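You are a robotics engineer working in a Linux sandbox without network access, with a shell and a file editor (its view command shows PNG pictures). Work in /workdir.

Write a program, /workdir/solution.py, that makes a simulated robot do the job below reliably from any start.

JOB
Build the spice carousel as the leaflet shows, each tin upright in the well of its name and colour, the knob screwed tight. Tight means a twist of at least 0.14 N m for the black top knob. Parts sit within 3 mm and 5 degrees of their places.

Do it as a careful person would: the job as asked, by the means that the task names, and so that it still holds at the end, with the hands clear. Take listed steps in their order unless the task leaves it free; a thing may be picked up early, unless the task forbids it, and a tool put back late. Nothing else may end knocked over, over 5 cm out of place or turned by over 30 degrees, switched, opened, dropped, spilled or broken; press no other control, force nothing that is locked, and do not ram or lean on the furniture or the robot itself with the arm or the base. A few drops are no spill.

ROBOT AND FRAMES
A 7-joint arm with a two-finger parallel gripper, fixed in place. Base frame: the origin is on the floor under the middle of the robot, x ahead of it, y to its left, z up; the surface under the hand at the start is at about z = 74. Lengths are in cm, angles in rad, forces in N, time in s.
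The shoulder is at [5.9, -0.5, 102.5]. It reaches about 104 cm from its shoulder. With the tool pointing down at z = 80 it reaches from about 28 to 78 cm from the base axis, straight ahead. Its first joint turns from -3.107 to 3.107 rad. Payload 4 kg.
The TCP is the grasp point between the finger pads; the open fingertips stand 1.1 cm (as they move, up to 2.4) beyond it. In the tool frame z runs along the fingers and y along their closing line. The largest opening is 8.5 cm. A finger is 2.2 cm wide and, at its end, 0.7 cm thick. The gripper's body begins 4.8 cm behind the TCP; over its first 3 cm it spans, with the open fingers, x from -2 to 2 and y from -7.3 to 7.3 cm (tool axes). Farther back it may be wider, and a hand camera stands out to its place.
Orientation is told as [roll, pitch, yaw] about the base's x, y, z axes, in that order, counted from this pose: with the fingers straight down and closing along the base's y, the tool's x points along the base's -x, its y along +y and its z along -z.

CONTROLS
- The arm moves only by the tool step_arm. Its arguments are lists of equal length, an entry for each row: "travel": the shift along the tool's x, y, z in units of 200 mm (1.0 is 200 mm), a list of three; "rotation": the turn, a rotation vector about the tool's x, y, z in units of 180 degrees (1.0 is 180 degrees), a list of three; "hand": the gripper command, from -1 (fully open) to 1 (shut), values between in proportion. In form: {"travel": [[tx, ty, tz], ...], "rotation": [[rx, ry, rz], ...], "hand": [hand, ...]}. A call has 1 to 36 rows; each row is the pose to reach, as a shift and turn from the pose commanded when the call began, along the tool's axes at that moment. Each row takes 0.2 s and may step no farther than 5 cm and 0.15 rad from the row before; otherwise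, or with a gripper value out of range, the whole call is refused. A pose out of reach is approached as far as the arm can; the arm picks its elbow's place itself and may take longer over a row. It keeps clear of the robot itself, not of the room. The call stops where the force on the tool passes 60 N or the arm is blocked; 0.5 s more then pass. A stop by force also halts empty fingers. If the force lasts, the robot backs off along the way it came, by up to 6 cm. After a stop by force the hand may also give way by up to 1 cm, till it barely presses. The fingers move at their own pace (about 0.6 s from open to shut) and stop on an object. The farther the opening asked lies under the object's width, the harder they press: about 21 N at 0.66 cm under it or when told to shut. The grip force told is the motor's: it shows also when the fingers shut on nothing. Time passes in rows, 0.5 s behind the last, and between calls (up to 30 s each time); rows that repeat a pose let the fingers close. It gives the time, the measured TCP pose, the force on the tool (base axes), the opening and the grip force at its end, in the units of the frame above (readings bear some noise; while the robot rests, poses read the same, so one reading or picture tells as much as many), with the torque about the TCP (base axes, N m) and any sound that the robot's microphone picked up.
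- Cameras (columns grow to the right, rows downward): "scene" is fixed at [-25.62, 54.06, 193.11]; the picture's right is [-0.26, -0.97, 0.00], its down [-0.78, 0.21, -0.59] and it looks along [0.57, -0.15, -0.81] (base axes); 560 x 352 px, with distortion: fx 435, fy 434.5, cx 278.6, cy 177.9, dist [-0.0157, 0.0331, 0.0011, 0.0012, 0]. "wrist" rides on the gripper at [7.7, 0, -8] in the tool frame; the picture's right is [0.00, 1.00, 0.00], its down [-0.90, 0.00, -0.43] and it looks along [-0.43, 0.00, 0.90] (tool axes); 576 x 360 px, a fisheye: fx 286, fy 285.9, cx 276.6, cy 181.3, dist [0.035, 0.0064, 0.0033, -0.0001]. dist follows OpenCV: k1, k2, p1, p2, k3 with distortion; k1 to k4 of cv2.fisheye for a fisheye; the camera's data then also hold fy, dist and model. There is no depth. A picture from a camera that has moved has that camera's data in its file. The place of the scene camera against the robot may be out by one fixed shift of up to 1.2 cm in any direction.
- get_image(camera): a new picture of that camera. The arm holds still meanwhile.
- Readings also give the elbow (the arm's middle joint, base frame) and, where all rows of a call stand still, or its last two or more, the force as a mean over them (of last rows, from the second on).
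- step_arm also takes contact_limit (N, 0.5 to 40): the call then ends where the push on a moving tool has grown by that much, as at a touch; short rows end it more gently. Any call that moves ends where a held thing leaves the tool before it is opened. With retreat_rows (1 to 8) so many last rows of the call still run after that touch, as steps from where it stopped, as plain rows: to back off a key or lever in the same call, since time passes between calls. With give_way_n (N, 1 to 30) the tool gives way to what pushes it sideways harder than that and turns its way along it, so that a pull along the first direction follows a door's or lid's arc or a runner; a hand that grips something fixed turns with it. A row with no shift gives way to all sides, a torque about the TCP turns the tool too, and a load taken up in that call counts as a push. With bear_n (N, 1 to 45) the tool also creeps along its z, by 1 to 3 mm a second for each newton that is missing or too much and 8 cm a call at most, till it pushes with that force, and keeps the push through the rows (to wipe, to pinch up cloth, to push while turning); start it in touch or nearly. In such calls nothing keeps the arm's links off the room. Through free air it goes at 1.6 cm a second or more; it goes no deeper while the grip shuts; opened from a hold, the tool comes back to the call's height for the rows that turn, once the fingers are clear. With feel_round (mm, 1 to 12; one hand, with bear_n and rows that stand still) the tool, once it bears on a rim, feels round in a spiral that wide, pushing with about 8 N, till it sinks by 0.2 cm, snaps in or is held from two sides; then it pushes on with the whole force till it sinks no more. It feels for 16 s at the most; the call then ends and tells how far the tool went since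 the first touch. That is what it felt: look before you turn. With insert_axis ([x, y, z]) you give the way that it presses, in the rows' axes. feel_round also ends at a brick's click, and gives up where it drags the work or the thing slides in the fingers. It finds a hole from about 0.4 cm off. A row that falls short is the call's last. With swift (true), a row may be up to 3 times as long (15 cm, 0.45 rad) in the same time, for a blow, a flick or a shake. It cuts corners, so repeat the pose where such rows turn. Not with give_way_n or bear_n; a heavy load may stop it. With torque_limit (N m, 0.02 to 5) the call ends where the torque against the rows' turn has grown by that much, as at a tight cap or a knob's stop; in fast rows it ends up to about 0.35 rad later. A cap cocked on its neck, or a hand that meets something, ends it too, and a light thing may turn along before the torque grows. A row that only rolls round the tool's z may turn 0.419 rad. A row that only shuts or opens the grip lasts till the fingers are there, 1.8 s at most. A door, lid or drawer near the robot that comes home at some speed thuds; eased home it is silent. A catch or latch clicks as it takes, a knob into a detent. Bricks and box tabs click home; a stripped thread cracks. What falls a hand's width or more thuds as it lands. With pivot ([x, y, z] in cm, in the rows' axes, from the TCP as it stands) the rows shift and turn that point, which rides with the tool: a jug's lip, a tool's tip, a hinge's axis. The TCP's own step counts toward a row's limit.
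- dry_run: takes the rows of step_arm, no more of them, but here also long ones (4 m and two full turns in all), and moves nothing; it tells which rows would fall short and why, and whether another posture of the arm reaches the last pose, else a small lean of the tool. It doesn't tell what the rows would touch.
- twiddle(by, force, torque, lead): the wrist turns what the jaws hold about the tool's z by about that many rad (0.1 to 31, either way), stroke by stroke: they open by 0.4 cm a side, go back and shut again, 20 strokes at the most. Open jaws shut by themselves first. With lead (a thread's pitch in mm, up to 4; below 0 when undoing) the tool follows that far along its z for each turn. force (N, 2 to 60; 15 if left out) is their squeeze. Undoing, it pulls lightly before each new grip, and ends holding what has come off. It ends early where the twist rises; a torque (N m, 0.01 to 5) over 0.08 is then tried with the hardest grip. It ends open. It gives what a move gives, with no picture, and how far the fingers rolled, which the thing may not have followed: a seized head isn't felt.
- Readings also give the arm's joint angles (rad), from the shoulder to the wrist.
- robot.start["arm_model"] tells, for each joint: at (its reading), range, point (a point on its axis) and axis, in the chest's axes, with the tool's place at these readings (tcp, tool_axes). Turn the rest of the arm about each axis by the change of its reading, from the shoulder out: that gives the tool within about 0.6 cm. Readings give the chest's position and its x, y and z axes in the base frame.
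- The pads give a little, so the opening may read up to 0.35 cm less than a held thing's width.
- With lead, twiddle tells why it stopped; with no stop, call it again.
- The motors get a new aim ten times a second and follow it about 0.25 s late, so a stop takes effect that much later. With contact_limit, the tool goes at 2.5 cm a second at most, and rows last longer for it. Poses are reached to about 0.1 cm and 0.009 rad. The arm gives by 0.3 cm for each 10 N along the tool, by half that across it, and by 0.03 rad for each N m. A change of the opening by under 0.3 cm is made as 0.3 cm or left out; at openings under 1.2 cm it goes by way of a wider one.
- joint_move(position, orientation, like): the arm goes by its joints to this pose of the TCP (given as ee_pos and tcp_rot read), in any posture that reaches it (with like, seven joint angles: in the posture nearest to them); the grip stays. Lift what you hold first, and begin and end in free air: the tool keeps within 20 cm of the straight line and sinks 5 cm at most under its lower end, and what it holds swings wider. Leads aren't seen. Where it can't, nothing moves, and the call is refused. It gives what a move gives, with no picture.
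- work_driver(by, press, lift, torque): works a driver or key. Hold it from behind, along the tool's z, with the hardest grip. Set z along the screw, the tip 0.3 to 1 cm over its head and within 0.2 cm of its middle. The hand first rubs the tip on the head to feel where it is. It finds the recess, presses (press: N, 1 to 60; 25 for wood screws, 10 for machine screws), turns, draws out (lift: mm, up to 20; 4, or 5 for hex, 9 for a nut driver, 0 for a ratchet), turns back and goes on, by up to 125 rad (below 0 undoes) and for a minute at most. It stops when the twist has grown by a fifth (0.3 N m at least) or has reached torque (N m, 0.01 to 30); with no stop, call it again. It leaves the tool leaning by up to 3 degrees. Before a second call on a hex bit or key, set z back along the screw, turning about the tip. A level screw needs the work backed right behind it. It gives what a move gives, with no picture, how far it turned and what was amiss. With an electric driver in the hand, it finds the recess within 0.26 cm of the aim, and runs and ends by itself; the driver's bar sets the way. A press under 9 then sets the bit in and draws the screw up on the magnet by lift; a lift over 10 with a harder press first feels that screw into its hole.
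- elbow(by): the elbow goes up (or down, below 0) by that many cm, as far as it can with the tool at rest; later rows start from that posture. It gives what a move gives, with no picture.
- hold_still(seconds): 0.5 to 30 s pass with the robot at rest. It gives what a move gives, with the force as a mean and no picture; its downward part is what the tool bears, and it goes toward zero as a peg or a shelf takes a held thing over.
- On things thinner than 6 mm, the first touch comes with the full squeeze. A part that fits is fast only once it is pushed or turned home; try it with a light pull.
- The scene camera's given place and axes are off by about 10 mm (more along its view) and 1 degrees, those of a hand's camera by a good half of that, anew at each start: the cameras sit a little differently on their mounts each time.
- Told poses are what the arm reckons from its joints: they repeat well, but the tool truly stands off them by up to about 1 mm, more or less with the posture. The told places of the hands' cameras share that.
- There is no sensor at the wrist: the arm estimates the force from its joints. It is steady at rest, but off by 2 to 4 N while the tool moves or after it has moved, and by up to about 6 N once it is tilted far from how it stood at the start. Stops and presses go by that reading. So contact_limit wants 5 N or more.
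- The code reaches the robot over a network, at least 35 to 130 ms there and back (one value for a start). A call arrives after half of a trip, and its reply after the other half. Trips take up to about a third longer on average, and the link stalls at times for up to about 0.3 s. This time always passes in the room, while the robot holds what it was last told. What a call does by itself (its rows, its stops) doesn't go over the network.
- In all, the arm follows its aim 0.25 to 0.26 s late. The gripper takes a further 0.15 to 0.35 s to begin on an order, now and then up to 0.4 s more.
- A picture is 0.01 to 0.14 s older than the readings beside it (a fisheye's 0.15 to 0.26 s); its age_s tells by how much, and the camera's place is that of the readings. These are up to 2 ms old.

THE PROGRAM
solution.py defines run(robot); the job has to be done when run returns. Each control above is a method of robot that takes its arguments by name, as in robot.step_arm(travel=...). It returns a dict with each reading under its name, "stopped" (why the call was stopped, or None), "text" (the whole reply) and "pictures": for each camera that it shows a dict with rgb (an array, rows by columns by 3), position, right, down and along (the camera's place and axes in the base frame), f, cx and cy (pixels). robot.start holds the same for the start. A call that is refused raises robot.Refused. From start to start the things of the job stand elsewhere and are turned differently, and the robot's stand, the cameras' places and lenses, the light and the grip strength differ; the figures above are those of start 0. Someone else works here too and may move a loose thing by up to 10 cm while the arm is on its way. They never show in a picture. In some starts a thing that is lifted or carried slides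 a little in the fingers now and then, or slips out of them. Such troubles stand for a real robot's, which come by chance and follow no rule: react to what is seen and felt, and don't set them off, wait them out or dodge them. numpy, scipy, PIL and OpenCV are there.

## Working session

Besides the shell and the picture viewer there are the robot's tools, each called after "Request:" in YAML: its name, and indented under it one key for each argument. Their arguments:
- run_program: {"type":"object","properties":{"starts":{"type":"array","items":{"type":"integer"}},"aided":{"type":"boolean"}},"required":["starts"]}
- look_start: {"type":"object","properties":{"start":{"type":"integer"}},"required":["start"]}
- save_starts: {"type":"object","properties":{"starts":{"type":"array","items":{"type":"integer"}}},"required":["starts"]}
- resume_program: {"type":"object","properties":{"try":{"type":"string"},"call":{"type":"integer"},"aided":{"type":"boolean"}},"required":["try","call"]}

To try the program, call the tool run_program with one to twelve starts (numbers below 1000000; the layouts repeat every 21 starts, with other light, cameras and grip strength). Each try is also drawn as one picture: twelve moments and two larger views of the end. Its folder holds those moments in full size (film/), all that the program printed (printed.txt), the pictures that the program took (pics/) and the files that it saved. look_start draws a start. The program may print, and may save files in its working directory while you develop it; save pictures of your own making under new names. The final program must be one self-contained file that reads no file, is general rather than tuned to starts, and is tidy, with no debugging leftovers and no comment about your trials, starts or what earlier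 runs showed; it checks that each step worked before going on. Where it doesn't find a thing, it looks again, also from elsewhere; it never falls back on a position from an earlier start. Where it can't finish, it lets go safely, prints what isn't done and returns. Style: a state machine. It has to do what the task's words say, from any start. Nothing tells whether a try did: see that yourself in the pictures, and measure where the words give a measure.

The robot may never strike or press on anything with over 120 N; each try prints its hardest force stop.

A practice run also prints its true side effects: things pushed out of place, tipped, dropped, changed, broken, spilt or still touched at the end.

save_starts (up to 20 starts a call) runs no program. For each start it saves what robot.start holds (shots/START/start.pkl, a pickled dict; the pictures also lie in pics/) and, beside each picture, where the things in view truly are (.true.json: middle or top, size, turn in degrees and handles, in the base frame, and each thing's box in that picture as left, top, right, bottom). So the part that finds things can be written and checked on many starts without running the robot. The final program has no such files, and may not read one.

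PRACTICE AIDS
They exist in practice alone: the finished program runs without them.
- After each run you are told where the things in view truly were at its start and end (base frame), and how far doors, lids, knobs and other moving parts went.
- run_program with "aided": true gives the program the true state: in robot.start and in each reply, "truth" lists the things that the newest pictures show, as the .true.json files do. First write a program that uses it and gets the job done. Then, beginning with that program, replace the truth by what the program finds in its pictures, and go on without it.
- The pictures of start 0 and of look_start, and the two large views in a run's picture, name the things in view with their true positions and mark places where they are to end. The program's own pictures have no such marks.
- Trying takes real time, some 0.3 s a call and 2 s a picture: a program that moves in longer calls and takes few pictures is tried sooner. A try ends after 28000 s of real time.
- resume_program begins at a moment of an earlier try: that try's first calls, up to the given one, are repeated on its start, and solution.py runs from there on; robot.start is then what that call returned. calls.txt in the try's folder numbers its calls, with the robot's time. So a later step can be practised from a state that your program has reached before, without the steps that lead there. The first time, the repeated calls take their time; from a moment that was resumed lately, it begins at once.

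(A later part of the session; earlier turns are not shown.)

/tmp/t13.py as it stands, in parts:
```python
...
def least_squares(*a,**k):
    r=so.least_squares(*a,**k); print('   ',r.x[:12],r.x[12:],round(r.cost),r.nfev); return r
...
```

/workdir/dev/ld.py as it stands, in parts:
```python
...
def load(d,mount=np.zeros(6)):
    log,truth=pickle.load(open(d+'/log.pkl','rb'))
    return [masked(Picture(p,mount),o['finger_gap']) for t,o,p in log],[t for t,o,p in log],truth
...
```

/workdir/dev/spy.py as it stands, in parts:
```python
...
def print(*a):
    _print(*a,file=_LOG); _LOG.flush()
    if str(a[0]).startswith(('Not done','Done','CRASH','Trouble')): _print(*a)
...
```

Request:
run_program:
  starts: [228,301,312,294,295,296,297,298,299,303,304,305]
  aided: true

```text
start 228: the program ran to its end; ended at 1103 s after 547 calls; force stops 0; side effects: none; picture: runs/036_start228/film.png
truly, at the start (base frame, cm): carousel foot middle [68.0, 23.2, 84.3], turned -50.0 degrees; chilli tin middle [80.4, -20.1, 76.7], turned -173.0 degrees; turmeric tin middle [37.2, 50.7, 76.7], turned -168.0 degrees; fennel tin middle [59.2, 12.4, 76.7], turned -72.0 degrees; nutmeg tin middle [43.7, 31.0, 76.7], turned -30.0 degrees; mace tin middle [40.6, 41.6, 76.7], turned -160.0 degrees; caraway tin middle [88.2, -23.7, 76.7], turned 51.0 degrees; pale wooden turntable middle [55.9, 38.0, 75.8], turned -46.0 degrees; white bearing ring middle [49.9, 17.6, 74.5], turned -62.0 degrees; sumac tin middle [24.6, 46.7, 76.7], turned -118.0 degrees; ginger tin middle [91.7, -13.2, 76.7], turned 64.0 degrees; cardamom tin middle [31.5, 59.9, 76.7], turned 4.0 degrees; garlic tin middle [60.1, -1.4, 76.7], turned -157.0 degrees; nigella tin middle [74.9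, -5.0, 76.7], turned 105.0 degrees; mustard tin middle [47.1, 54.9, 76.7], turned 152.0 degrees; dark wooden turntable middle [87.5, 6.2, 75.8], turned -15.0 degrees
truly, at the end (base frame, cm): carousel foot middle [65.6, 22.6, 84.3], turned -53.0 degrees; chilli tin middle [61.9, 18.1, 80.8], turned 179.0 degrees; turmeric tin middle [67.6, 17.1, 80.8], turned -153.0 degrees; fennel tin middle [71.4, 21.5, 80.8], turned -162.0 degrees; pale wooden turntable middle [65.7, 22.6, 79.3], turned -40.0 degrees; sumac tin middle [66.6, 16.9, 91.2], turned -172.0 degrees; ginger tin middle [71.1, 20.6, 91.2], turned 169.0 degrees; cardamom tin middle [70.1, 26.2, 91.2], turned -55.0 degrees; garlic tin middle [64.7, 28.2, 91.2], turned -98.0 degrees; nigella tin middle [60.3, 24.5, 91.2], turned 60.0 degrees; mustard tin middle [61.1, 18.9, 91.2], turned 112.0 degrees; dark wooden turntable middle [65.7, 22.6, 89.7], turned 10.0 degrees; brass collar middle [65.6, 22.6, 92.5], turned 115.0 degrees; black top knob middle [65.6, 22.6, 95.3], turned 30.0 degrees
Done: the carousel is built.
Done in 1212 s, 547 calls, fitted 19

start 301: the program ran to its end; ended at 1047 s after 525 calls; force stops 0; side effects: none; picture: runs/036_start301/film.png
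truly, at the start (base frame, cm): carousel foot middle [53.4, 22.3, 84.3], turned -45.0 degrees; chilli tin middle [43.3, -0.1, 76.7], turned 110.0 degrees; turmeric tin middle [29.8, 18.8, 76.7], turned -144.0 degrees; fennel tin middle [68.7, -16.7, 76.7], turned 152.0 degrees; nutmeg tin middle [11.9, 46.8, 76.7], turned -171.0 degrees; mace tin middle [24.8, 24.2, 76.7], turned 22.0 degrees; caraway tin middle [50.9, -4.3, 76.7], turned -154.0 degrees; pale wooden turntable middle [39.2, 37.5, 75.8], turned -124.0 degrees; white bearing ring middle [18.5, 27.9, 74.5], turned -122.0 degrees; sumac tin middle [19.8, 42.6, 76.7], turned -133.0 degrees; ginger tin middle [80.4, -11.0, 76.7], turned 121.0 degrees; cardamom tin middle [38.9, 58.4, 76.7], turned 37.0 degrees; garlic tin middle [75.6, -26.4, 76.7], turned -159.0 degrees; nigella tin middle [57.1, -1.3, 76.7], turned 146.0 degrees; mustard tin middle [19.7, 53.4, 76.7], turned -75.0 degrees; dark wooden turntable middle [71.3, 9.3, 75.8], turned 115.0 degrees
truly, at the end (base frame, cm): carousel foot middle [53.4, 22.2, 84.3], turned -45.0 degrees; turmeric tin middle [47.6, 22.6, 80.8], turned 140.0 degrees; fennel tin middle [50.3, 17.4, 80.8], turned -171.0 degrees; nutmeg tin middle [56.0, 17.1, 80.8], turned -172.0 degrees; mace tin middle [59.3, 21.8, 80.8], turned -16.0 degrees; pale wooden turntable middle [53.4, 22.3, 79.3], turned -153.0 degrees; sumac tin middle [56.8, 26.9, 91.2], turned 130.0 degrees; ginger tin middle [51.1, 27.7, 91.2], turned 158.0 degrees; cardamom tin middle [47.7, 23.0, 91.2], turned -62.0 degrees; garlic tin middle [49.9, 17.7, 91.2], turned -122.0 degrees; nigella tin middle [55.6, 17.0, 91.2], turned 167.0 degrees; mustard tin middle [59.1, 21.6, 91.2], turned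 -127.0 degrees; dark wooden turntable middle [53.4, 22.3, 89.7], turned 143.0 degrees; brass collar middle [53.4, 22.2, 92.5], turned -79.0 degrees; black top knob middle [53.4, 22.2, 95.3], turned -24.0 degrees
Done: the carousel is built.
Done in 1173 s, 525 calls, fitted 19

start 312: the program ran to its end; ended at 1137 s after 549 calls; force stops 0; side effects: none; picture: runs/036_start312/film.png
truly, at the start (base frame, cm): carousel foot middle [68.0, 23.2, 84.3], turned -50.0 degrees; chilli tin middle [80.4, -20.1, 76.7], turned -173.0 degrees; turmeric tin middle [37.2, 50.7, 76.7], turned -168.0 degrees; fennel tin middle [59.2, 12.4, 76.7], turned -72.0 degrees; nutmeg tin middle [43.7, 31.0, 76.7], turned -30.0 degrees; mace tin middle [40.6, 41.6, 76.7], turned -160.0 degrees; caraway tin middle [88.2, -23.7, 76.7], turned 51.0 degrees; pale wooden turntable middle [55.9, 38.0, 75.8], turned -46.0 degrees; white bearing ring middle [49.9, 17.6, 74.5], turned -62.0 degrees; sumac tin middle [24.6, 46.7, 76.7], turned -118.0 degrees; ginger tin middle [91.7, -13.2, 76.7], turned 64.0 degrees; cardamom tin middle [31.5, 59.9, 76.7], turned 4.0 degrees; garlic tin middle [60.1, -1.4, 76.7], turned -157.0 degrees; nigella tin middle [74.9, -5.0, 76.7], turned 105.0 degrees; mustard tin middle [47.1, 54.9, 76.7], turned 152.0 degrees; dark wooden turntable middle [87.5, 6.2, 75.8], turned -15.0 degrees
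truly, at the end (base frame, cm): carousel foot middle [65.3, 22.4, 84.3], turned -63.0 degrees; chilli tin middle [60.5, 19.2, 80.8], turned 165.0 degrees; turmeric tin middle [65.8, 16.7, 80.8], turned -169.0 degrees; fennel tin middle [70.6, 19.7, 80.8], turned 179.0 degrees; nutmeg tin middle [70.2, 25.6, 80.8], turned -76.0 degrees; pale wooden turntable middle [65.3, 22.4, 79.3], turned -56.0 degrees; sumac tin middle [65.4, 16.6, 91.2], turned 177.0 degrees; ginger tin middle [70.3, 19.7, 91.2], turned 156.0 degrees; cardamom tin middle [70.2, 25.4, 91.2], turned -67.0 degrees; garlic tin middle [65.0, 28.2, 91.2], turned -100.0 degrees; nigella tin middle [60.2, 25.1, 91.2], turned 50.0 degrees; mustard tin middle [60.5, 19.4, 91.2], turned 103.0 degrees; dark wooden turntable middle [65.3, 22.4, 89.7], turned 2.0 degrees; brass collar middle [65.3, 22.3, 92.5], turned 105.0 degrees; black top knob middle [65.3, 22.4, 95.3], turned 25.0 degrees
Done: the carousel is built.
Done in 1277 s, 549 calls, fitted 19

start 294: the program ran to its end; ended at 1378 s after 733 calls; force stops 0; side effects: none; picture: runs/036_start294/film.png
truly, at the start (base frame, cm): carousel foot middle [58.1, 34.0, 84.3], turned 145.0 degrees; chilli tin middle [96.8, 19.7, 76.7], turned -91.0 degrees; turmeric tin middle [33.6, 25.5, 76.7], turned 142.0 degrees; fennel tin middle [69.6, -5.5, 76.7], turned -53.0 degrees; nutmeg tin middle [25.6, 40.6, 76.7], turned 128.0 degrees; mace tin middle [15.8, 43.3, 76.7], turned -147.0 degrees; caraway tin middle [51.6, 15.0, 76.7], turned 19.0 degrees; pale wooden turntable middle [45.2, 53.6, 75.8], turned -47.0 degrees; white bearing ring middle [30.3, 58.0, 74.5], turned 40.0 degrees; sumac tin middle [17.9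, 56.0, 76.7], turned -131.0 degrees; ginger tin middle [94.4, 1.1, 76.7], turned 32.0 degrees; cardamom tin middle [23.6, 50.9, 76.7], turned -140.0 degrees; garlic tin middle [87.7, 14.1, 76.7], turned -67.0 degrees; nigella tin middle [62.4, -0.4, 76.7], turned -138.0 degrees; mustard tin middle [33.2, 66.9, 76.7], turned 21.0 degrees; dark wooden turntable middle [72.9, 20.9, 75.8], turned -44.0 degrees
truly, at the end (base frame, cm): carousel foot middle [58.1, 34.0, 84.3], turned 144.0 degrees; turmeric tin middle [55.7, 28.7, 80.8], turned 129.0 degrees; fennel tin middle [61.6, 29.2, 80.8], turned -61.0 degrees; nutmeg tin middle [63.9, 34.7, 80.8], turned 121.0 degrees; pale wooden turntable middle [58.1, 34.0, 79.3], turned -84.0 degrees; sumac tin middle [54.6, 29.4, 91.2], turned 123.0 degrees; ginger tin middle [60.2, 28.6, 91.2], turned 180.0 degrees; cardamom tin middle [63.8, 33.1, 91.2], turned -177.0 degrees; garlic tin middle [61.8, 38.5, 91.2], turned -44.0 degrees; nigella tin middle [56.0, 39.3, 91.2], turned -61.0 degrees; mustard tin middle [52.4, 34.9, 91.2], turned -12.0 degrees; dark wooden turntable middle [58.1, 33.9, 89.7], turned -39.0 degrees; brass collar middle [58.1, 34.0, 92.5], turned -135.0 degrees; black top knob middle [58.1, 34.0, 95.3], turned -138.0 degrees
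Trouble in grasp: stopped in lifting: stopped in row 7: the held thing left the tool; the commanded pose is now the measured one.
Trouble in grasp: stopped in lifting: stopped in row 5: the held thing left the tool; the commanded pose is now the measured one.
Done: the carousel is built.
Done in 1550 s, 721 calls, fitted 19

start 295: the program ran to its end; ended at 1057 s after 535 calls; force stops 0; side effects: none; picture: runs/036_start295/film.png
truly, at the start (base frame, cm): carousel foot middle [42.4, -23.9, 84.3], turned -48.0 degrees; chilli tin middle [11.5, -37.5, 76.7], turned -71.0 degrees; turmeric tin middle [49.2, -5.8, 76.7], turned 167.0 degrees; fennel tin middle [18.8, -17.1, 76.7], turned -76.0 degrees; nutmeg tin middle [74.4, 2.0, 76.7], turned -122.0 degrees; mace tin middle [53.3, 11.0, 76.7], turned -117.0 degrees; caraway tin middle [7.2, -48.4, 76.7], turned -85.0 degrees; pale wooden turntable middle [60.9, -13.7, 75.8], turned -132.0 degrees; white bearing ring middle [44.4, 3.6, 74.5], turned 85.0 degrees; sumac tin middle [72.5, 20.1, 76.7], turned 154.0 degrees; ginger tin middle [21.4, -29.8, 76.7], turned -90.0 degrees; cardamom tin middle [59.6, 18.7, 76.7], turned 85.0 degrees; garlic tin middle [11.9, -62.4, 76.7], turned -164.0 degrees; nigella tin middle [3.3, -40.1, 76.7], turned 79.0 degrees; mustard tin middle [35.4, -3.6, 76.7], turned -131.0 degrees; dark wooden turntable middle [29.8, -41.3, 75.8], turned -138.0 degrees
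truly, at the end (base frame, cm): carousel foot middle [42.3, -23.9, 84.3], turned -48.0 degrees; chilli tin middle [36.5, -23.4, 80.8], turned -56.0 degrees; nutmeg tin middle [48.1, -24.5, 80.8], turned -167.0 degrees; mace tin middle [45.7, -19.2, 80.8], turned -117.0 degrees; caraway tin middle [39.9, -18.6, 80.8], turned -25.0 degrees; pale wooden turntable middle [42.4, -23.9, 79.3], turned -96.0 degrees; sumac tin middle [36.7, -23.1, 91.2], turned 49.0 degrees; ginger tin middle [38.7, -28.4, 91.2], turned -68.0 degrees; cardamom tin middle [44.5, -29.3, 91.2], turned -34.0 degrees; garlic tin middle [48.0, -24.8, 91.2], turned -119.0 degrees; nigella tin middle [45.9, -19.5, 91.2], turned -176.0 degrees; mustard tin middle [40.2, -18.5, 91.2], turned -154.0 degrees; dark wooden turntable middle [42.4, -24.0, 89.7], turned -98.0 degrees; brass collar middle [42.3, -23.9, 92.5], turned 39.0 degrees; black top knob middle [42.3, -23.9, 95.3], turned 84.0 degrees
Done: the carousel is built.
Done in 1192 s, 535 calls, fitted 19

start 296: the program ran to its end; ended at 1261 s after 616 calls; force stops 0; side effects: none; picture: runs/036_start296/film.png
truly, at the start (base frame, cm): carousel foot middle [54.5, 37.7, 84.3], turned -39.0 degrees; chilli tin middle [80.2, 12.6, 76.7], turned 8.0 degrees; turmeric tin middle [38.7, 24.4, 76.7], turned 12.0 degrees; fennel tin middle [88.5, 19.4, 76.7], turned 25.0 degrees; nutmeg tin middle [35.8, 34.9, 76.7], turned -135.0 degrees; mace tin middle [29.2, 63.2, 76.7], turned -148.0 degrees; caraway tin middle [51.8, 18.3, 76.7], turned -80.0 degrees; pale wooden turntable middle [41.7, 53.2, 75.8], turned -51.0 degrees; white bearing ring middle [27.8, 35.9, 74.5], turned 69.0 degrees; sumac tin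 middle [38.1, 71.0, 76.7], turned -97.0 degrees; ginger tin middle [73.3, -3.0, 76.7], turned -121.0 degrees; cardamom tin middle [23.2, 45.9, 76.7], turned -119.0 degrees; garlic tin middle [72.0, 7.2, 76.7], turned 4.0 degrees; nigella tin middle [88.9, 5.7, 76.7], turned -79.0 degrees; mustard tin middle [20.1, 60.5, 76.7], turned 104.0 degrees; dark wooden turntable middle [68.6, 23.3, 75.8], turned -45.0 degrees
truly, at the end (base frame, cm): carousel foot middle [54.3, 37.7, 84.3], turned -55.0 degrees; chilli tin middle [48.7, 38.5, 80.9], turned -63.0 degrees; turmeric tin middle [50.8, 33.1, 80.9], turned -5.0 degrees; caraway tin middle [52.2, 43.1, 80.9], turned -133.0 degrees; pale wooden turntable middle [54.3, 37.7, 79.3], turned -98.0 degrees; sumac tin middle [50.0, 33.9, 91.2], turned 149.0 degrees; ginger tin middle [55.5, 32.1, 91.2], turned -62.0 degrees; cardamom tin middle [59.8, 35.8, 91.2], turned 121.0 degrees; garlic tin middle [58.7, 41.5, 91.2], turned 11.0 degrees; nigella tin middle [53.2, 43.3, 91.2], turned 57.0 degrees; mustard tin middle [48.9, 39.5, 91.2], turned 49.0 degrees; dark wooden turntable middle [54.3, 37.7, 89.7], turned -49.0 degrees; brass collar middle [54.3, 37.7, 92.5], turned -136.0 degrees; black top knob middle [54.3, 37.7, 95.3], turned -167.0 degrees
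Trouble in thread: the first ring did not come to rest on its seat.
Trouble in carry: stopped on the way: the held thing left the tool; the commanded pose is now the measured one.
Done: the carousel is built.
Done in 1419 s, 616 calls, fitted 19

start 297: the program ran to its end; ended at 1249 s after 642 calls; force stops 0; side effects: none; picture: runs/036_start297/film.png
truly, at the start (base frame, cm): carousel foot middle [43.3, 19.8, 84.3], turned -40.0 degrees; chilli tin middle [70.8, -14.9, 76.7], turned 134.0 degrees; turmeric tin middle [5.0, 53.5, 76.7], turned -123.0 degrees; fennel tin middle [67.4, -9.2, 76.7], turned -180.0 degrees; nutmeg tin middle [17.1, 39.0, 76.7], turned -145.0 degrees; mace tin middle [21.6, 57.3, 76.7], turned -118.0 degrees; caraway tin middle [55.8, 7.5, 76.7], turned -32.0 degrees; pale wooden turntable middle [35.6, 44.9, 75.8], turned -43.0 degrees; white bearing ring middle [45.3, 60.0, 74.5], turned 113.0 degrees; sumac tin middle [16.1, 30.4, 76.7], turned -38.0 degrees; ginger tin middle [57.3, -0.3, 76.7], turned -129.0 degrees; cardamom tin middle [31.3, 31.0, 76.7], turned 38.0 degrees; garlic tin middle [82.4, 11.2, 76.7], turned -65.0 degrees; nigella tin middle [54.7, -9.7, 76.7], turned -35.0 degrees; mustard tin middle [15.8, 50.0, 76.7], turned -15.0 degrees; dark wooden turntable middle [67.7, 17.2, 75.8], turned -45.0 degrees
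truly, at the end (base frame, cm): carousel foot middle [43.1, 19.4, 84.3], turned -41.0 degrees; chilli tin middle [37.4, 18.9, 80.8], turned -152.0 degrees; mace tin middle [45.5, 24.8, 80.8], turned -163.0 degrees; caraway tin middle [39.8, 24.2, 80.8], turned -63.0 degrees; pale wooden turntable middle [43.1, 19.5, 79.3], turned -84.0 degrees; sumac tin middle [39.4, 15.0, 91.2], turned -92.0 degrees; ginger tin middle [45.1, 14.0, 91.2], turned -108.0 degrees; cardamom tin middle [48.8, 18.4, 91.2], turned 31.0 degrees; garlic tin middle [46.8, 23.9, 91.2], turned -44.0 degrees; nigella tin middle [41.1, 24.9, 91.2], turned 41.0 degrees; mustard tin middle [37.4, 20.4, 91.2], turned -64.0 degrees; dark wooden turntable middle [43.1, 19.4, 89.7], turned -40.0 degrees; brass collar middle [43.1, 19.4, 92.5], turned -173.0 degrees; black top knob middle [43.1, 19.4, 95.3], turned -5.0 degrees
Trouble in thread: the pale did not come to rest on its seat.
Trouble in grasp: stopped in lifting: stopped in row 5: the held thing left the tool; the commanded pose is now the measured one.
Trouble in grasp: stopped in lifting: stopped in row 7: the held thing left the tool; the commanded pose is now the measured one.
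Done: the carousel is built.
Done in 1401 s, 642 calls, fitted 19

start 298: the program ran to its end; ended at 1139 s after 568 calls; force stops 0; side effects: none; picture: runs/036_start298/film.png
truly, at the start (base frame, cm): carousel foot middle [58.2, 33.3, 84.3], turned 48.0 degrees; chilli tin middle [85.8, -9.0, 76.7], turned -18.0 degrees; turmeric tin middle [27.7, 55.8, 76.7], turned -92.0 degrees; fennel tin middle [76.8, -8.0, 76.7], turned -151.0 degrees; nutmeg tin middle [20.9, 59.7, 76.7], turned -159.0 degrees; mace tin middle [19.7, 40.6, 76.7], turned -164.0 degrees; caraway tin middle [74.6, -16.0, 76.7], turned -94.0 degrees; pale wooden turntable middle [43.8, 48.1, 75.8], turned -45.0 degrees; white bearing ring middle [44.4, 28.3, 74.5], turned 92.0 degrees; sumac tin middle [30.3, 37.1, 76.7], turned -115.0 degrees; ginger tin middle [71.1, -2.3, 76.7], turned -142.0 degrees; cardamom tin middle [22.5, 47.5, 76.7], turned -154.0 degrees; garlic tin middle [62.9, -7.5, 76.7], turned 66.0 degrees; nigella tin middle [81.0, 8.1, 76.7], turned -39.0 degrees; mustard tin middle [9.9, 58.2, 76.7], turned 164.0 degrees; dark wooden turntable middle [72.1, 19.8, 75.8], turned -45.0 degrees
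truly, at the end (base frame, cm): carousel foot middle [58.2, 33.3, 84.3], turned 48.0 degrees; chilli tin middle [52.4, 33.0, 80.8], turned -108.0 degrees; turmeric tin middle [55.7, 28.2, 80.9], turned -131.0 degrees; fennel tin middle [61.5, 28.5, 80.9], turned -69.0 degrees; nutmeg tin middle [64.1, 33.6, 80.8], turned 136.0 degrees; mace tin middle [60.9, 38.6, 80.8], turned 151.0 degrees; pale wooden turntable middle [58.3, 33.3, 79.3], turned -87.0 degrees; sumac tin middle [54.6, 28.9, 91.2], turned 162.0 degrees; ginger tin middle [60.3, 27.9, 91.2], turned -78.0 degrees; cardamom tin middle [63.9, 32.5, 91.2], turned 94.0 degrees; garlic tin middle [61.9, 37.8, 91.2], turned 88.0 degrees; nigella tin middle [56.2, 38.8, 91.2], turned -13.0 degrees; mustard tin middle [52.5, 34.3, 91.2], turned 108.0 degrees; dark wooden turntable middle [58.3, 33.3, 89.7], turned -39.0 degrees; long steel spacer middle [58.3, 33.3, 84.0], turned -169.0 degrees; brass collar middle [58.3, 33.3, 92.5], turned -100.0 degrees
Trouble in grasp: stopped in lifting: stopped in row 5: the held thing left the tool; the commanded pose is now the measured one.
Done: the carousel is built.
Done in 1358 s, 568 calls, fitted 19

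start 299: the program ran to its end; ended at 1777 s after 971 calls; force stops 0; side effects: none; picture: runs/036_start299/film.png
truly, at the start (base frame, cm): carousel foot middle [49.7, 19.8, 84.3], turned 136.0 degrees; chilli tin middle [75.9, -5.2, 76.7], turned 172.0 degrees; turmeric tin middle [39.9, 8.4, 76.7], turned 130.0 degrees; fennel tin middle [84.7, -2.9, 76.7], turned -138.0 degrees; nutmeg tin middle [26.6, 62.2, 76.7], turned 2.0 degrees; mace tin middle [37.1, 58.3, 76.7], turned -80.0 degrees; caraway tin middle [44.1, 3.1, 76.7], turned 95.0 degrees; pale wooden turntable middle [40.1, 37.3, 75.8], turned -44.0 degrees; white bearing ring middle [17.6, 34.8, 74.5], turned -177.0 degrees; sumac tin middle [7.2, 43.5, 76.7], turned 139.0 degrees; ginger tin middle [78.4, -16.1, 76.7], turned 119.0 degrees; cardamom tin middle [27.4, 50.2, 76.7], turned 1.0 degrees; garlic tin middle [65.9, -15.3, 76.7], turned -154.0 degrees; nigella tin middle [94.6, 1.7, 76.7], turned -54.0 degrees; mustard tin middle [19.6, 56.7, 76.7], turned -157.0 degrees; dark wooden turntable middle [67.5, 10.0, 75.8], turned -47.0 degrees
truly, at the end (base frame, cm): carousel foot middle [49.7, 19.7, 84.3], turned 136.0 degrees; chilli tin middle [44.0, 20.5, 80.8], turned -162.0 degrees; turmeric tin middle [46.3, 15.2, 80.8], turned 23.0 degrees; fennel tin middle [52.1, 14.4, 80.8], turned -70.0 degrees; nutmeg tin middle [55.5, 19.0, 80.8], turned 170.0 degrees; pale wooden turntable middle [49.7, 19.8, 79.3], turned -97.0 degrees; sumac tin middle [45.6, 15.7, 91.2], turned 19.0 degrees; ginger tin middle [51.1, 14.2, 91.2], turned 149.0 degrees; cardamom tin middle [55.2, 18.2, 91.2], turned -112.0 degrees; garlic tin middle [53.8, 23.8, 91.2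], turned -85.0 degrees; nigella tin middle [48.2, 25.3, 91.2], turned 89.0 degrees; mustard tin middle [44.1, 21.4, 91.2], turned 149.0 degrees; dark wooden turntable middle [49.7, 19.8, 89.7], turned -45.0 degrees; brass collar middle [49.7, 19.8, 92.5], turned -26.0 degrees; black top knob middle [49.7, 19.7, 95.3], turned 171.0 degrees; carousel leaflet middle [73.9, 34.6, 87.3], turned -41.0 degrees
Trouble in carry: stopped on the way: the held thing left the tool; the commanded pose is now the measured one.
Trouble in grasp: stopped in lifting: stopped in row 6: the held thing left the tool; the commanded pose is now the measured one.
Trouble in choose: the turmeric is out of sight or out of reach.
Trouble in choose: the turmeric is out of sight or out of reach.
Trouble in choose: the turmeric is out of sight or out of reach.
Trouble in choose: the turmeric is out of sight or out of reach.
Trouble in choose: the turmeric is out of sight or out of reach.
Trouble in grasp: stopped in lifting: stopped in row 6: the held thing left the tool; the commanded pose is now the measured one.
Done: the carousel is built.
Done in 2005 s, 970 calls, fitted 19

start 303: the program ran to its end; ended at 1028 s after 520 calls; force stops 0; side effects: none; picture: runs/036_start303/film.png
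truly, at the start (base frame, cm): carousel foot middle [55.2, 31.6, 84.3], turned 33.0 degrees; chilli tin middle [78.8, 7.5, 76.7], turned 70.0 degrees; turmeric tin middle [13.0, 64.9, 76.7], turned -69.0 degrees; fennel tin middle [83.2, 28.4, 76.7], turned -39.0 degrees; nutmeg tin middle [14.2, 42.4, 76.7], turned -174.0 degrees; mace tin middle [24.4, 53.5, 76.7], turned 5.0 degrees; caraway tin middle [73.1, -15.9, 76.7], turned 19.0 degrees; pale wooden turntable middle [40.0, 44.9, 75.8], turned -45.0 degrees; white bearing ring middle [36.4, 61.9, 74.5], turned -29.0 degrees; sumac tin middle [16.2, 57.1, 76.7], turned -34.0 degrees; ginger tin middle [74.7, -5.3, 76.7], turned -133.0 degrees; cardamom tin middle [30.1, 32.5, 76.7], turned -41.0 degrees; garlic tin middle [62.3, -1.3, 76.7], turned 164.0 degrees; nigella tin middle [82.4, -8.4, 76.7], turned -127.0 degrees; mustard tin middle [22.3, 34.9, 76.7], turned 141.0 degrees; dark wooden turntable middle [68.6, 16.3, 75.8], turned -45.0 degrees
truly, at the end (base frame, cm): carousel foot middle [55.3, 31.6, 84.3], turned 33.0 degrees; chilli tin middle [50.0, 29.3, 80.8], turned 152.0 degrees; turmeric tin middle [54.7, 26.0, 80.8], turned -99.0 degrees; mace tin middle [55.9, 37.5, 80.8], turned -19.0 degrees; caraway tin middle [50.5, 35.0, 80.8], turned 31.0 degrees; pale wooden turntable middle [55.3, 31.6, 79.3], turned -66.0 degrees; sumac tin middle [53.6, 26.1, 91.2], turned -124.0 degrees; ginger tin middle [59.2, 27.4, 91.2], turned -94.0 degrees; cardamom tin middle [61.0, 32.8, 91.2], turned -114.0 degrees; garlic tin middle [57.0, 37.1, 91.2], turned -157.0 degrees; nigella tin middle [51.4, 35.8, 91.2], turned -83.0 degrees; mustard tin middle [49.7, 30.4, 91.2], turned 109.0 degrees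; dark wooden turntable middle [55.3, 31.6, 89.7], turned -17.0 degrees; brass collar middle [55.3, 31.6, 92.5], turned 150.0 degrees; black top knob middle [55.3, 31.6, 95.3], turned -76.0 degrees; carousel leaflet middle [66.6, 53.1, 87.3], turned -51.0 degrees
Trouble in thread: the sleeve did not come to rest on its seat.
Done: the carousel is built.
Done in 1232 s, 520 calls, fitted 19

start 304: the program ran to its end; ended at 1000 s after 510 calls; force stops 0; side effects: none; picture: runs/036_start304/film.png
truly, at the start (base frame, cm): carousel foot middle [55.8, 31.7, 84.3], turned -34.0 degrees; chilli tin middle [63.9, -2.5, 76.7], turned -48.0 degrees; turmeric tin middle [37.2, 70.1, 76.7], turned -167.0 degrees; fennel tin middle [92.6, 1.3, 76.7], turned 70.0 degrees; nutmeg tin middle [21.3, 63.7, 76.7], turned 132.0 degrees; mace tin middle [39.9, 57.2, 76.7], turned 147.0 degrees; caraway tin middle [80.5, 23.8, 76.7], turned -160.0 degrees; pale wooden turntable middle [33.5, 41.5, 75.8], turned -56.0 degrees; white bearing ring middle [36.1, 19.5, 74.5], turned 51.0 degrees; sumac tin middle [6.9, 47.6, 76.7], turned -50.0 degrees; ginger tin middle [65.2, -10.8, 76.7], turned 165.0 degrees; cardamom tin middle [21.6, 53.2, 76.7], turned 125.0 degrees; garlic tin middle [75.6, -14.3, 76.7], turned 15.0 degrees; nigella tin middle [84.7, 6.8, 76.7], turned -135.0 degrees; mustard tin middle [40.7, 25.6, 76.7], turned 46.0 degrees; dark wooden turntable middle [68.6, 16.3, 75.8], turned -45.0 degrees
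truly, at the end (base frame, cm): carousel foot middle [55.7, 31.6, 84.3], turned -39.0 degrees; turmeric tin middle [52.1, 27.2, 80.8], turned 130.0 degrees; fennel tin middle [57.8, 26.2, 80.8], turned 127.0 degrees; nutmeg tin middle [61.5, 30.7, 80.8], turned 10.0 degrees; pale wooden turntable middle [55.8, 31.7, 79.3], turned -99.0 degrees; sumac tin middle [52.0, 27.3, 91.2], turned -173.0 degrees; ginger tin middle [57.6, 26.1, 91.2], turned -116.0 degrees; cardamom tin middle [61.4, 30.6, 91.2], turned 10.0 degrees; garlic tin middle [59.6, 36.0, 91.2], turned 43.0 degrees; nigella tin middle [53.9, 37.1, 91.2], turned -109.0 degrees; mustard tin middle [50.0, 32.8, 91.2], turned 5.0 degrees; dark wooden turntable middle [55.7, 31.7, 89.7], turned -41.0 degrees; brass collar middle [55.7, 31.6, 92.5], turned 15.0 degrees; black top knob middle [55.7, 31.6, 95.3], turned -119.0 degrees
Done: the carousel is built.
Done in 1117 s, 510 calls, fitted 19

start 305: the program ran to its end; ended at 1106 s after 580 calls; force stops 0; side effects: none; picture: runs/036_start305/film.png
truly, at the start (base frame, cm): carousel foot middle [56.2, 34.1, 84.3], turned -48.0 degrees; chilli tin middle [49.2, 22.9, 76.7], turned -144.0 degrees; turmeric tin middle [22.7, 54.1, 76.7], turned 40.0 degrees; fennel tin middle [59.3, 11.0, 76.7], turned 123.0 degrees; nutmeg tin middle [44.1, 72.2, 76.7], turned -129.0 degrees; mace tin middle [27.4, 58.8, 76.7], turned 22.0 degrees; caraway tin middle [97.4, 20.8, 76.7], turned 120.0 degrees; pale wooden turntable middle [41.7, 50.9, 75.8], turned -35.0 degrees; white bearing ring middle [32.4, 39.6, 74.5], turned -39.0 degrees; sumac tin middle [15.6, 62.5, 76.7], turned 121.0 degrees; ginger tin middle [62.2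, 0.3, 76.7], turned 16.0 degrees; cardamom tin middle [40.9, 29.6, 76.7], turned -155.0 degrees; garlic tin middle [78.3, -15.7, 76.7], turned 31.0 degrees; nigella tin middle [52.2, 12.9, 76.7], turned -40.0 degrees; mustard tin middle [31.8, 65.7, 76.7], turned -95.0 degrees; dark wooden turntable middle [76.2, 17.9, 75.8], turned -21.0 degrees
truly, at the end (base frame, cm): carousel foot middle [56.2, 34.1, 84.3], turned -48.0 degrees; chilli tin middle [53.4, 29.0, 80.8], turned -174.0 degrees; nutmeg tin middle [59.0, 39.1, 80.8], turned 126.0 degrees; mace tin middle [53.2, 39.1, 80.8], turned 30.0 degrees; caraway tin middle [50.4, 34.0, 80.8], turned 63.0 degrees; pale wooden turntable middle [56.2, 34.1, 79.3], turned -30.0 degrees; sumac tin middle [53.3, 29.2, 91.2], turned 16.0 degrees; ginger tin middle [59.0, 29.1, 91.2], turned 44.0 degrees; cardamom tin middle [62.0, 33.9, 91.2], turned -169.0 degrees; garlic tin middle [59.1, 39.0, 91.2], turned 68.0 degrees; nigella tin middle [53.5, 39.1, 91.2], turned 28.0 degrees; mustard tin middle [50.5, 34.1, 91.2], turned -128.0 degrees; dark wooden turntable middle [56.3, 34.1, 89.7], turned -31.0 degrees; brass collar middle [56.2, 34.0, 92.5], turned -36.0 degrees; black top knob middle [56.2, 34.1, 95.3], turned 99.0 degrees
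Trouble in grasp: stopped in lifting: stopped in row 7: the held thing left the tool; the commanded pose is now the measured one.
Done: the carousel is built.
Done in 1272 s, 580 calls, fitted 19
```

```bash
cd /workdir && python3 dev/brief.py $(ls runs | grep ^036) | cut -c1-230; grep -h -E "hauled|  post" runs/036_*/log.txt; grep -c REFUSED runs/036_*/log.txt | grep -v ":0"; cat > dev/detours.py <<'E'
"""detours.py PREFIX: joint moves that took unusually long"""
import pickle,glob,sys,numpy as np
from scipy.optimize import least_squares
np.set_printoptions(precision=2,suppress=True,linewidth=170)
R=[(d.split('/')[-2],)+m for d in sorted(glob.glob(f'/workdir/runs/{sys.argv[1]}*/meta.pkl')) for m in pickle.load(open(d,'rb'))['moves']]
D=np.array([r[3]-min(r[4],30) for r in R]); Q=np.abs([r[6]-r[5] for r in R])
model=lambda p:p[0]+np.maximum(np.max(Q*p[1:8],axis=1),p[8])
f=least_squares(lambda p:model(p)-D,[.7]+[2.7]*7+[.5],loss='cauchy',f_scale=.1); res=D-model(f.x)
print(len(R),f.x,np.percentile(res,[1,10,50,90,99]))
for i in np.argsort(-res)[:10]: print(R[i][:3],'res %.2f dur %.1f cpu %.1f'%(res[i],D[i],R[i][4]),R[i][6]-R[i][5])
E2=[np.abs(r[6]-r[7]).max() for r in R]
for i in np.argsort(E2)[::-1][:6]: print('off like',R[i][:3],R[i][6]-R[i][7])
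E
python3 dev/detours.py 036
```

```text
036_start228 ['Done in 1212 s, 547 calls, fitted 19'] ferries 1 ['caught 0.69 0.69', 'knob left 0.04']
036_start294 ['Done in 1550 s, 721 calls, fitted 19'] ferries 5 ['caught 0.69 0.69', 'knob left 0.04']
   grasp after #153 ('nutmeg', 0, '') 333s -> Trouble in grasp: stopped in lifting: stopped in row 7: the held thing left the tool.
   grasp after #292 ('cardamom', 0, 'ferry') 560s -> Trouble in grasp: stopped in lifting: stopped in row 5: the held thing left the tool.
   weak: #599 carousel 104/241
036_start295 ['Done in 1192 s, 535 calls, fitted 19'] ferries 1 ['caught 0.6 0.6', 'knob left 0.04']
036_start296 ['Done in 1419 s, 616 calls, fitted 19'] ferries 2 ['caught 0.76 0.76', 'knob left 0.04']
   thread after #57 ('first ring', -35, '') 214s -> Trouble in thread: the first ring did not come to rest on its seat.
   carry after #348 ('nigella', 30, '') 695s -> Trouble in carry: stopped on the way: the held thing left the tool.
   weak: #392 sight nigella 23/49; #533 hold sumac 21/50; #604 carousel 67/210
036_start297 ['Done in 1401 s, 642 calls, fitted 19'] ferries 1 ['caught 0.75 0.75', 'knob left 0.04']
   thread after #85 ('pale', 50, '') 231s -> Trouble in thread: the pale did not come to rest on its seat.
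   grasp after #384 ('cardamom', 0, '') 719s -> Trouble in grasp: stopped in lifting: stopped in row 5: the held thing left the tool.
   grasp after #483 ('sumac', 0, '') 860s -> Trouble in grasp: stopped in lifting: stopped in row 7: the held thing left the tool.
   weak: #80 hold pale 98/241; #90 hold pale 111/241; #302 hold dark [ 0.02 -0.54 -0.12] 238 306; #345 hold nigella [ 0.02 -0.52 -0.  ] 38 48
036_start298 ['Done in 1358 s, 568 calls, fitted 19'] ferries 0 ['caught 0.81 0.81', 'knob left 0.04']
   grasp after #339 ('nigella', 10, '') 682s -> Trouble in grasp: stopped in lifting: stopped in row 5: the held thing left the tool.
   weak: #152 hold nutmeg [ 0.01 -0.68  0.  ] 34 48; #174 hold fennel [ 0.   -0.71  0.  ] 30 49; #526 sight collar 31/69
036_start299 ['Done in 2005 s, 970 calls, fitted 19'] ferries 5 ['caught 0.72 0.72', 'knob left 0.04']
   carry after #149 ('nutmeg', 0, '') 355s -> Trouble in carry: stopped on the way: the held thing left the tool.
   grasp after #263 ('turmeric', 0, '') 532s -> Trouble in grasp: stopped in lifting: stopped in row 6: the held thing left the tool.
   choose after #352  696s -> Trouble in choose: the turmeric is out of sight or out of reach.
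   choose after #393  767s -> Trouble in choose: the turmeric is out of sight or out of reach.
   choose after #434  831s -> Trouble in choose: the turmeric is out of sight or out of reach.
   choose after #475  896s -> Trouble in choose: the turmeric is out of sight or out of reach.
   choose after #516  953s -> Trouble in choose: the turmeric is out of sight or out of reach.
   grasp after #764 ('garlic', 0, '') 1390s -> Trouble in grasp: stopped in lifting: stopped in row 6: the held thing left the tool.
   weak: #52 hold first ring 34/80; #105 hold caraway [ 0.1  -0.45  0.  ] 38 48
036_start301 ['Done in 1173 s, 525 calls, fitted 19'] ferries 1 ['caught 0.69 0.69', 'knob left 0.04']
   weak: #347 carousel 135/296; #390 carousel 92/222
036_start303 ['Done in 1232 s, 520 calls, fitted 19'] ferries 0 ['caught 0.72 0.72', 'knob left 0.04']
   thread after #256 ('sleeve', 30, '') 515s -> Trouble in thread: the sleeve did not come to rest on its seat.
   weak: #380 carousel 83/186; #478 sight collar 28/69
036_start304 ['Done in 1117 s, 510 calls, fitted 19'] ferries 0 ['caught 0.78 0.76', 'knob left 0.04']
   weak: #53 hold first ring 35/80; #350 sight nigella 21/51
036_start305 ['Done in 1272 s, 580 calls, fitted 19'] ferries 1 ['caught 0.73 0.73', 'knob left 0.05']
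   grasp after #73 ('pale', 50, '') 215s -> Trouble in grasp: stopped in lifting: stopped in row 7: the held thing left the tool.
   weak: #174 hold caraway [ 0.   -0.44  0.  ] 40 48
036_start312 ['Done in 1277 s, 549 calls, fitted 19'] ferries 1 ['caught 0.9 0.85', 'knob left 0.04']
   weak: #368 carousel 141/304; #521 carousel 77/174
  post 1.01
  hauled [65.47 22.61 78.  ] [65.68 22.57 74.  ]
  post 1.0
  hauled [65.49 22.65 78.  ] [65.77 22.68 74.  ]
runs/036_start294/log.txt:12
runs/036_start299/log.txt:1
1414 [ 0.83  2.59  2.5   5.77  2.55  2.85  2.83  2.88 -0.  ] [-0.19 -0.1   0.    0.19  0.79]
('036_start228', 256, 'inspect') res 1.00 dur 2.2 cpu 0.0 [-0.13 -0.09  0.05  0.14 -0.03 -0.04  0.03]
('036_start296', 549, 'inspect') res 0.93 dur 2.2 cpu 0.0 [ 0.15 -0.11  0.    0.16 -0.01 -0.06  0.01]
('036_start298', 83, 'carry') res 0.92 dur 5.5 cpu 0.0 [-0.14  0.02 -0.05 -0.28 -1.31 -0.42  0.88]
('036_start312', 23, 'survey') res 0.90 dur 3.7 cpu 0.0 [ 0.15 -0.44 -0.01  0.77  0.02 -0.26 -0.02]
('036_start298', 352, 'survey') res 0.89 dur 2.3 cpu 0.0 [ 0.22 -0.01 -0.02  0.01  0.02 -0.01 -0.  ]
('036_start228', 54, 'haul_foot') res 0.88 dur 2.1 cpu 0.0 [-0.13 -0.09  0.05  0.14 -0.03 -0.05  0.02]
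('036_start312', 258, 'inspect') res 0.88 dur 2.1 cpu 0.0 [-0.13 -0.09  0.05  0.14 -0.03 -0.05  0.02]
('036_start312', 17, 'survey') res 0.85 dur 2.7 cpu 0.0 [-0.14  0.25  0.03 -0.39 -0.03 -0.07  0.  ]
('036_start296', 613, 'inspect') res 0.85 dur 2.2 cpu 0.0 [-0.11 -0.15  0.05  0.2  -0.01 -0.05  0.01]
('036_start296', 610, 'inspect') res 0.84 dur 2.1 cpu 0.0 [ 0.15 -0.11  0.    0.16 -0.   -0.06  0.  ]
off like ('036_start296', 350, 'carry') [-0.47  0.39 -0.02 -0.65  0.01  0.25  0.01]
off like ('036_start297', 412, 'survey') [-0.58  0.02 -0.58 -0.02  0.01  0.   -0.01]
off like ('036_start296', 372, 'survey') [-0.47  0.01 -0.46 -0.02 -0.01  0.    0.02]
off like ('036_start299', 150, 'carry') [ 0.34  0.15 -0.   -0.19  0.    0.03  0.43]
off like ('036_start297', 424, 'survey') [ 0.33 -0.01  0.35  0.01 -0.01 -0.    0.01]
off like ('036_start298', 367, 'survey') [-0.3   0.01 -0.29 -0.01 -0.01  0.    0.02]
```

```bash
cd /workdir && grep -A14 "== thread after #57" runs/036_start296/log.txt | cut -c1-200; echo; grep -B9 -A8 "== thread after #85" runs/036_start297/log.txt | cut -c1-200; echo;  grep -A8 "== thread after #256" runs/036_start303/log.txt | cut -c1-200; echo; grep REFUSED runs/036_start294/log.txt | cut -c1-250 | head -4;  grep REFUSED runs/036_start299/log.txt | cut -c1-250; grep -E "^  survey|^Trouble|ferry" runs/036_start299/log.txt | grep -v -E "grasp|carry|set_down" | cut -c1-200
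```

```text
== thread after #57 ('first ring', -35, '') 214s
   #58 step_arm {'contact_limit': 6} t131 [54.3  37.79 96.3 ] F [1.5 0.1 2.5] gap 3.89 stopped in row 11: TOUCH
   #59 step_arm {'bear_n': 8, 'feel_round': 5} t140 [54.45 37.73 88.27] F [ 0.6 -0.3  0.8] gap 3.89 mean force: [0.72, -0.15, 1.64] | the tool went since the first touch: [0.14, -0.02, -7.99]
   #60 step_arm {'contact_limit': 9} t142 [54.4  37.78 83.66] F [ 0.5  0.3 -1.4] gap 3.89 stopped in row 10: TOUCH
  seated 4.47
Trouble in thread: the first ring did not come to rest on its seat.
== recover after #60 ('first ring', -35, '') 225s
== carry after #62 ('first ring', -35, '') 228s
   #63 joint_move  t148 [54.19 37.8  99.27] F [0.2 0.1 0.7] gap 3.89 
   #65 picture
  hold first ring [ 0.02 -0.02  0.  ] 46 77
  carousel [-0.09 -0.04  0.  ] 57 63
== aim after #65 ('first ring', -35, '') 231s
== thread after #66 ('first ring', -35, '') 232s
   #67 step_arm {'contact_limit': 6} t153 [54.2  37.74 96.3 ] F [ 0.5 -0.4  2.5] gap 3.89 stopped in row 12: TOUCH
--
== thread after #570 ('collar', 0, '') 1052s
   #571 step_arm {'contact_limit': 6} t984 [54.36 37.58 95.65] F [-0.5  0.2  1.4] gap 2.23 
   #572 step_arm {'contact_limit': 9} t986 [54.34 37.6  94.39] F [-0.3 -0.6  2.6] gap 2.23 stopped in row 5: TOUCH
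  seated 0.13
== confirm after #574 ('collar', 0, '') 1060s
   #576 picture
  sight collar [-0.02 -0.07 -0.  ] 47 69
  carousel [ 0.02 -0.01 -0.  ] 111 195
  off [-0.02 -0.07  0.  ] [-0.1  -0.05  0.  ]
== choose after #576  1062s
== reach after #576 ('knob', 0, '') 1062s
   #578 joint_move  t995 [46.36 13.43 94.92] F [-0.9  0.8  0.9] gap 4.84 
   #579 joint_move  t997 [46.32 13.45 85.83] F [-0.4 -0.1  0.8] gap 4.84 
   #582 picture
  sight knob [-0.21  0.03 -0.  ] 58 83

   #78 picture
  sight pale [-0.03 -0.03 -0.01] 173 219
== carry after #80 ('pale', 50, '') 221s
   #81 joint_move  t181 [ 34.77  44.4  101.34] F [-4.6  1.  -3.4] gap 2.4 
   #82 joint_move  t183 [ 42.22  20.13 100.83] F [-3.5  2.3 -4.1] gap 2.4 
   #84 picture
  hold pale [0.01 0.21 0.12] 98 241
  carousel [0. 0. 0.] 0 0
== aim after #84 ('pale', 50, '') 229s
== thread after #85 ('pale', 50, '') 231s
   #86 step_arm {'contact_limit': 6} t189 [42.22 20.19 97.79] F [-4.7  0.7 -4.1] gap 2.4 stopped in row 12: TOUCH
   #87 step_arm {'bear_n': 8, 'feel_round': 5} t201 [42.13 20.19 89.74] F [-8.7  1.8 -2.9] gap 2.4 mean force: [-7.64, 1.75, -1.96]
   #88 step_arm {'contact_limit': 9} t204 [42.14 20.19 86.88] F [-6.2  0.7 -3. ] gap 2.4 stopped in row 7: TOUCH
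  seated 5.1
Trouble in thread: the pale did not come to rest on its seat.
== recover after #88 ('pale', 50, '') 250s
== carry after #90 ('pale', 50, '') 255s
   #91 joint_move  t208 [ 42.27  20.13 100.83] F [-4.9  1.9 -4.2] gap 2.4 

== thread after #256 ('sleeve', 30, '') 515s
   #257 step_arm {'contact_limit': 6} t464 [54.66 31.59 98.86] F [-0.7 -2.4 -2.4] gap 2.36 
   #258 step_arm {'contact_limit': 9} t466 [54.54 31.54 94.35] F [-0.1 -4.9 -1.2] gap 2.36 stopped in row 9: TOUCH
  seated 7.22
Trouble in thread: the sleeve did not come to rest on its seat.
== recover after #258 ('sleeve', 30, '') 523s
== carry after #260 ('sleeve', 30, '') 529s
   #261 joint_move  t470 [ 54.6   31.61 102.64] F [ 0.2 -2.8 -1.1] gap 2.36 
   #263 picture

   #1 REFUSED joint_move it found no way there; nothing moved
   #1 REFUSED joint_move it found no way there; nothing moved
   #2 REFUSED joint_move it found no way there; nothing moved
   #3 REFUSED joint_move it found no way there; nothing moved
   #590 REFUSED joint_move it found no way there; nothing moved
  survey [] [('first ring', array([54.91,  4.14, 74.  ]), array([0., 0., 1.]))]
  survey [] [('nutmeg', array([49.31, 42.97, 76.  ]), array([-0.13,  0.99,  0.  ])), ('fennel', array([84.78, -2.98, 74.  ]), array([0., 0., 1.])), ('turmeric', array([40.03,  8.27, 74.  ]), array([0.
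== reach after #192 ('nutmeg', 70, 'ferry') 425s
  survey [] [('turmeric', array([39.64, 10.35, 76.  ]), array([-0.28,  0.96,  0.  ])), ('chilli', array([76.03, -5.36, 74.  ]), array([0., 0., 1.]))]
== reach after #334 ('knob', 0, 'ferry') 660s
Trouble in choose: the turmeric is out of sight or out of reach.
  survey [] [('turmeric', array([39.69, 10.36, 76.  ]), array([-0.28,  0.96,  0.  ]))]
Trouble in choose: the turmeric is out of sight or out of reach.
  survey [] [('turmeric', array([39.67, 10.38, 76.  ]), array([-0.27,  0.96,  0.  ]))]
Trouble in choose: the turmeric is out of sight or out of reach.
  survey [] [('turmeric', array([39.61, 10.36, 76.  ]), array([-0.26,  0.97,  0.  ]))]
Trouble in choose: the turmeric is out of sight or out of reach.
  survey [] [('turmeric', array([39.62, 10.38, 76.  ]), array([-0.27,  0.96,  0.  ]))]
Trouble in choose: the turmeric is out of sight or out of reach.
  survey [] [('turmeric', array([39.6 , 10.34, 76.  ]), array([-0.26,  0.97,  0.  ]))]
== reach after #557 ('turmeric', 130, 'ferry') 1022s
== reach after #576 ('turmeric', 60, 'ferry') 1071s
== reach after #720 ('nigella', 40, 'ferry') 1320s
  survey [] [('garlic', array([ 65.92, -15.49,  74.  ]), array([0., 0., 1.])), ('cardamom', array([27.53, 50.14, 74.  ]), array([0., 0., 1.])), ('ginger', array([ 78.53, -16.23,  74.  ]), array([0., 0
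```

```bash
cd /workdir; ls; wc -l src/*; ls runs | tail -5; cat dev/build.py
```

```text
dev
pics
runs
shots
solution.py
src
start0
v
  133 src/a_base.py
  147 src/b_arm.py
  274 src/c_pic.py
  247 src/d_find.py
  354 src/e_bench.py
  313 src/f_plan.py
  450 src/g_job.py
 1918 total
036_start301
036_start303
036_start304
036_start305
036_start312
"""build.py final | dev [hook.py] [--resume RUN CALL]"""
import sys,glob,pickle,zlib,base64
src=''.join(open(f).read() for f in sorted(glob.glob('/workdir/src/*.py')))
a=sys.argv[1:]
if a[0]=='dev':
    src=src.replace('state = state()\n','state = self.step(state)\n')
    src+=open('/workdir/dev/spy.py').read()
    if '--resume' in a:
        i=a.index('--resume'); st=pickle.load(open(f'/workdir/runs/{a[i+1]}/meta.pkl','rb'))['states'][int(a[i+2])]
        print('resume in state',st[1]); src+='\n_RESUME=%r\n'%base64.b64encode(zlib.compress(pickle.dumps(st))).decode(); a=a[:i]
    for h in a[1:]: src+='\n'+open(h).read()
else: src=''.join(l for l in src.splitlines(True) if not l.rstrip().endswith('# DEV'))
open('/workdir/solution.py','w').write(src); compile(src,'solution.py','exec')
```

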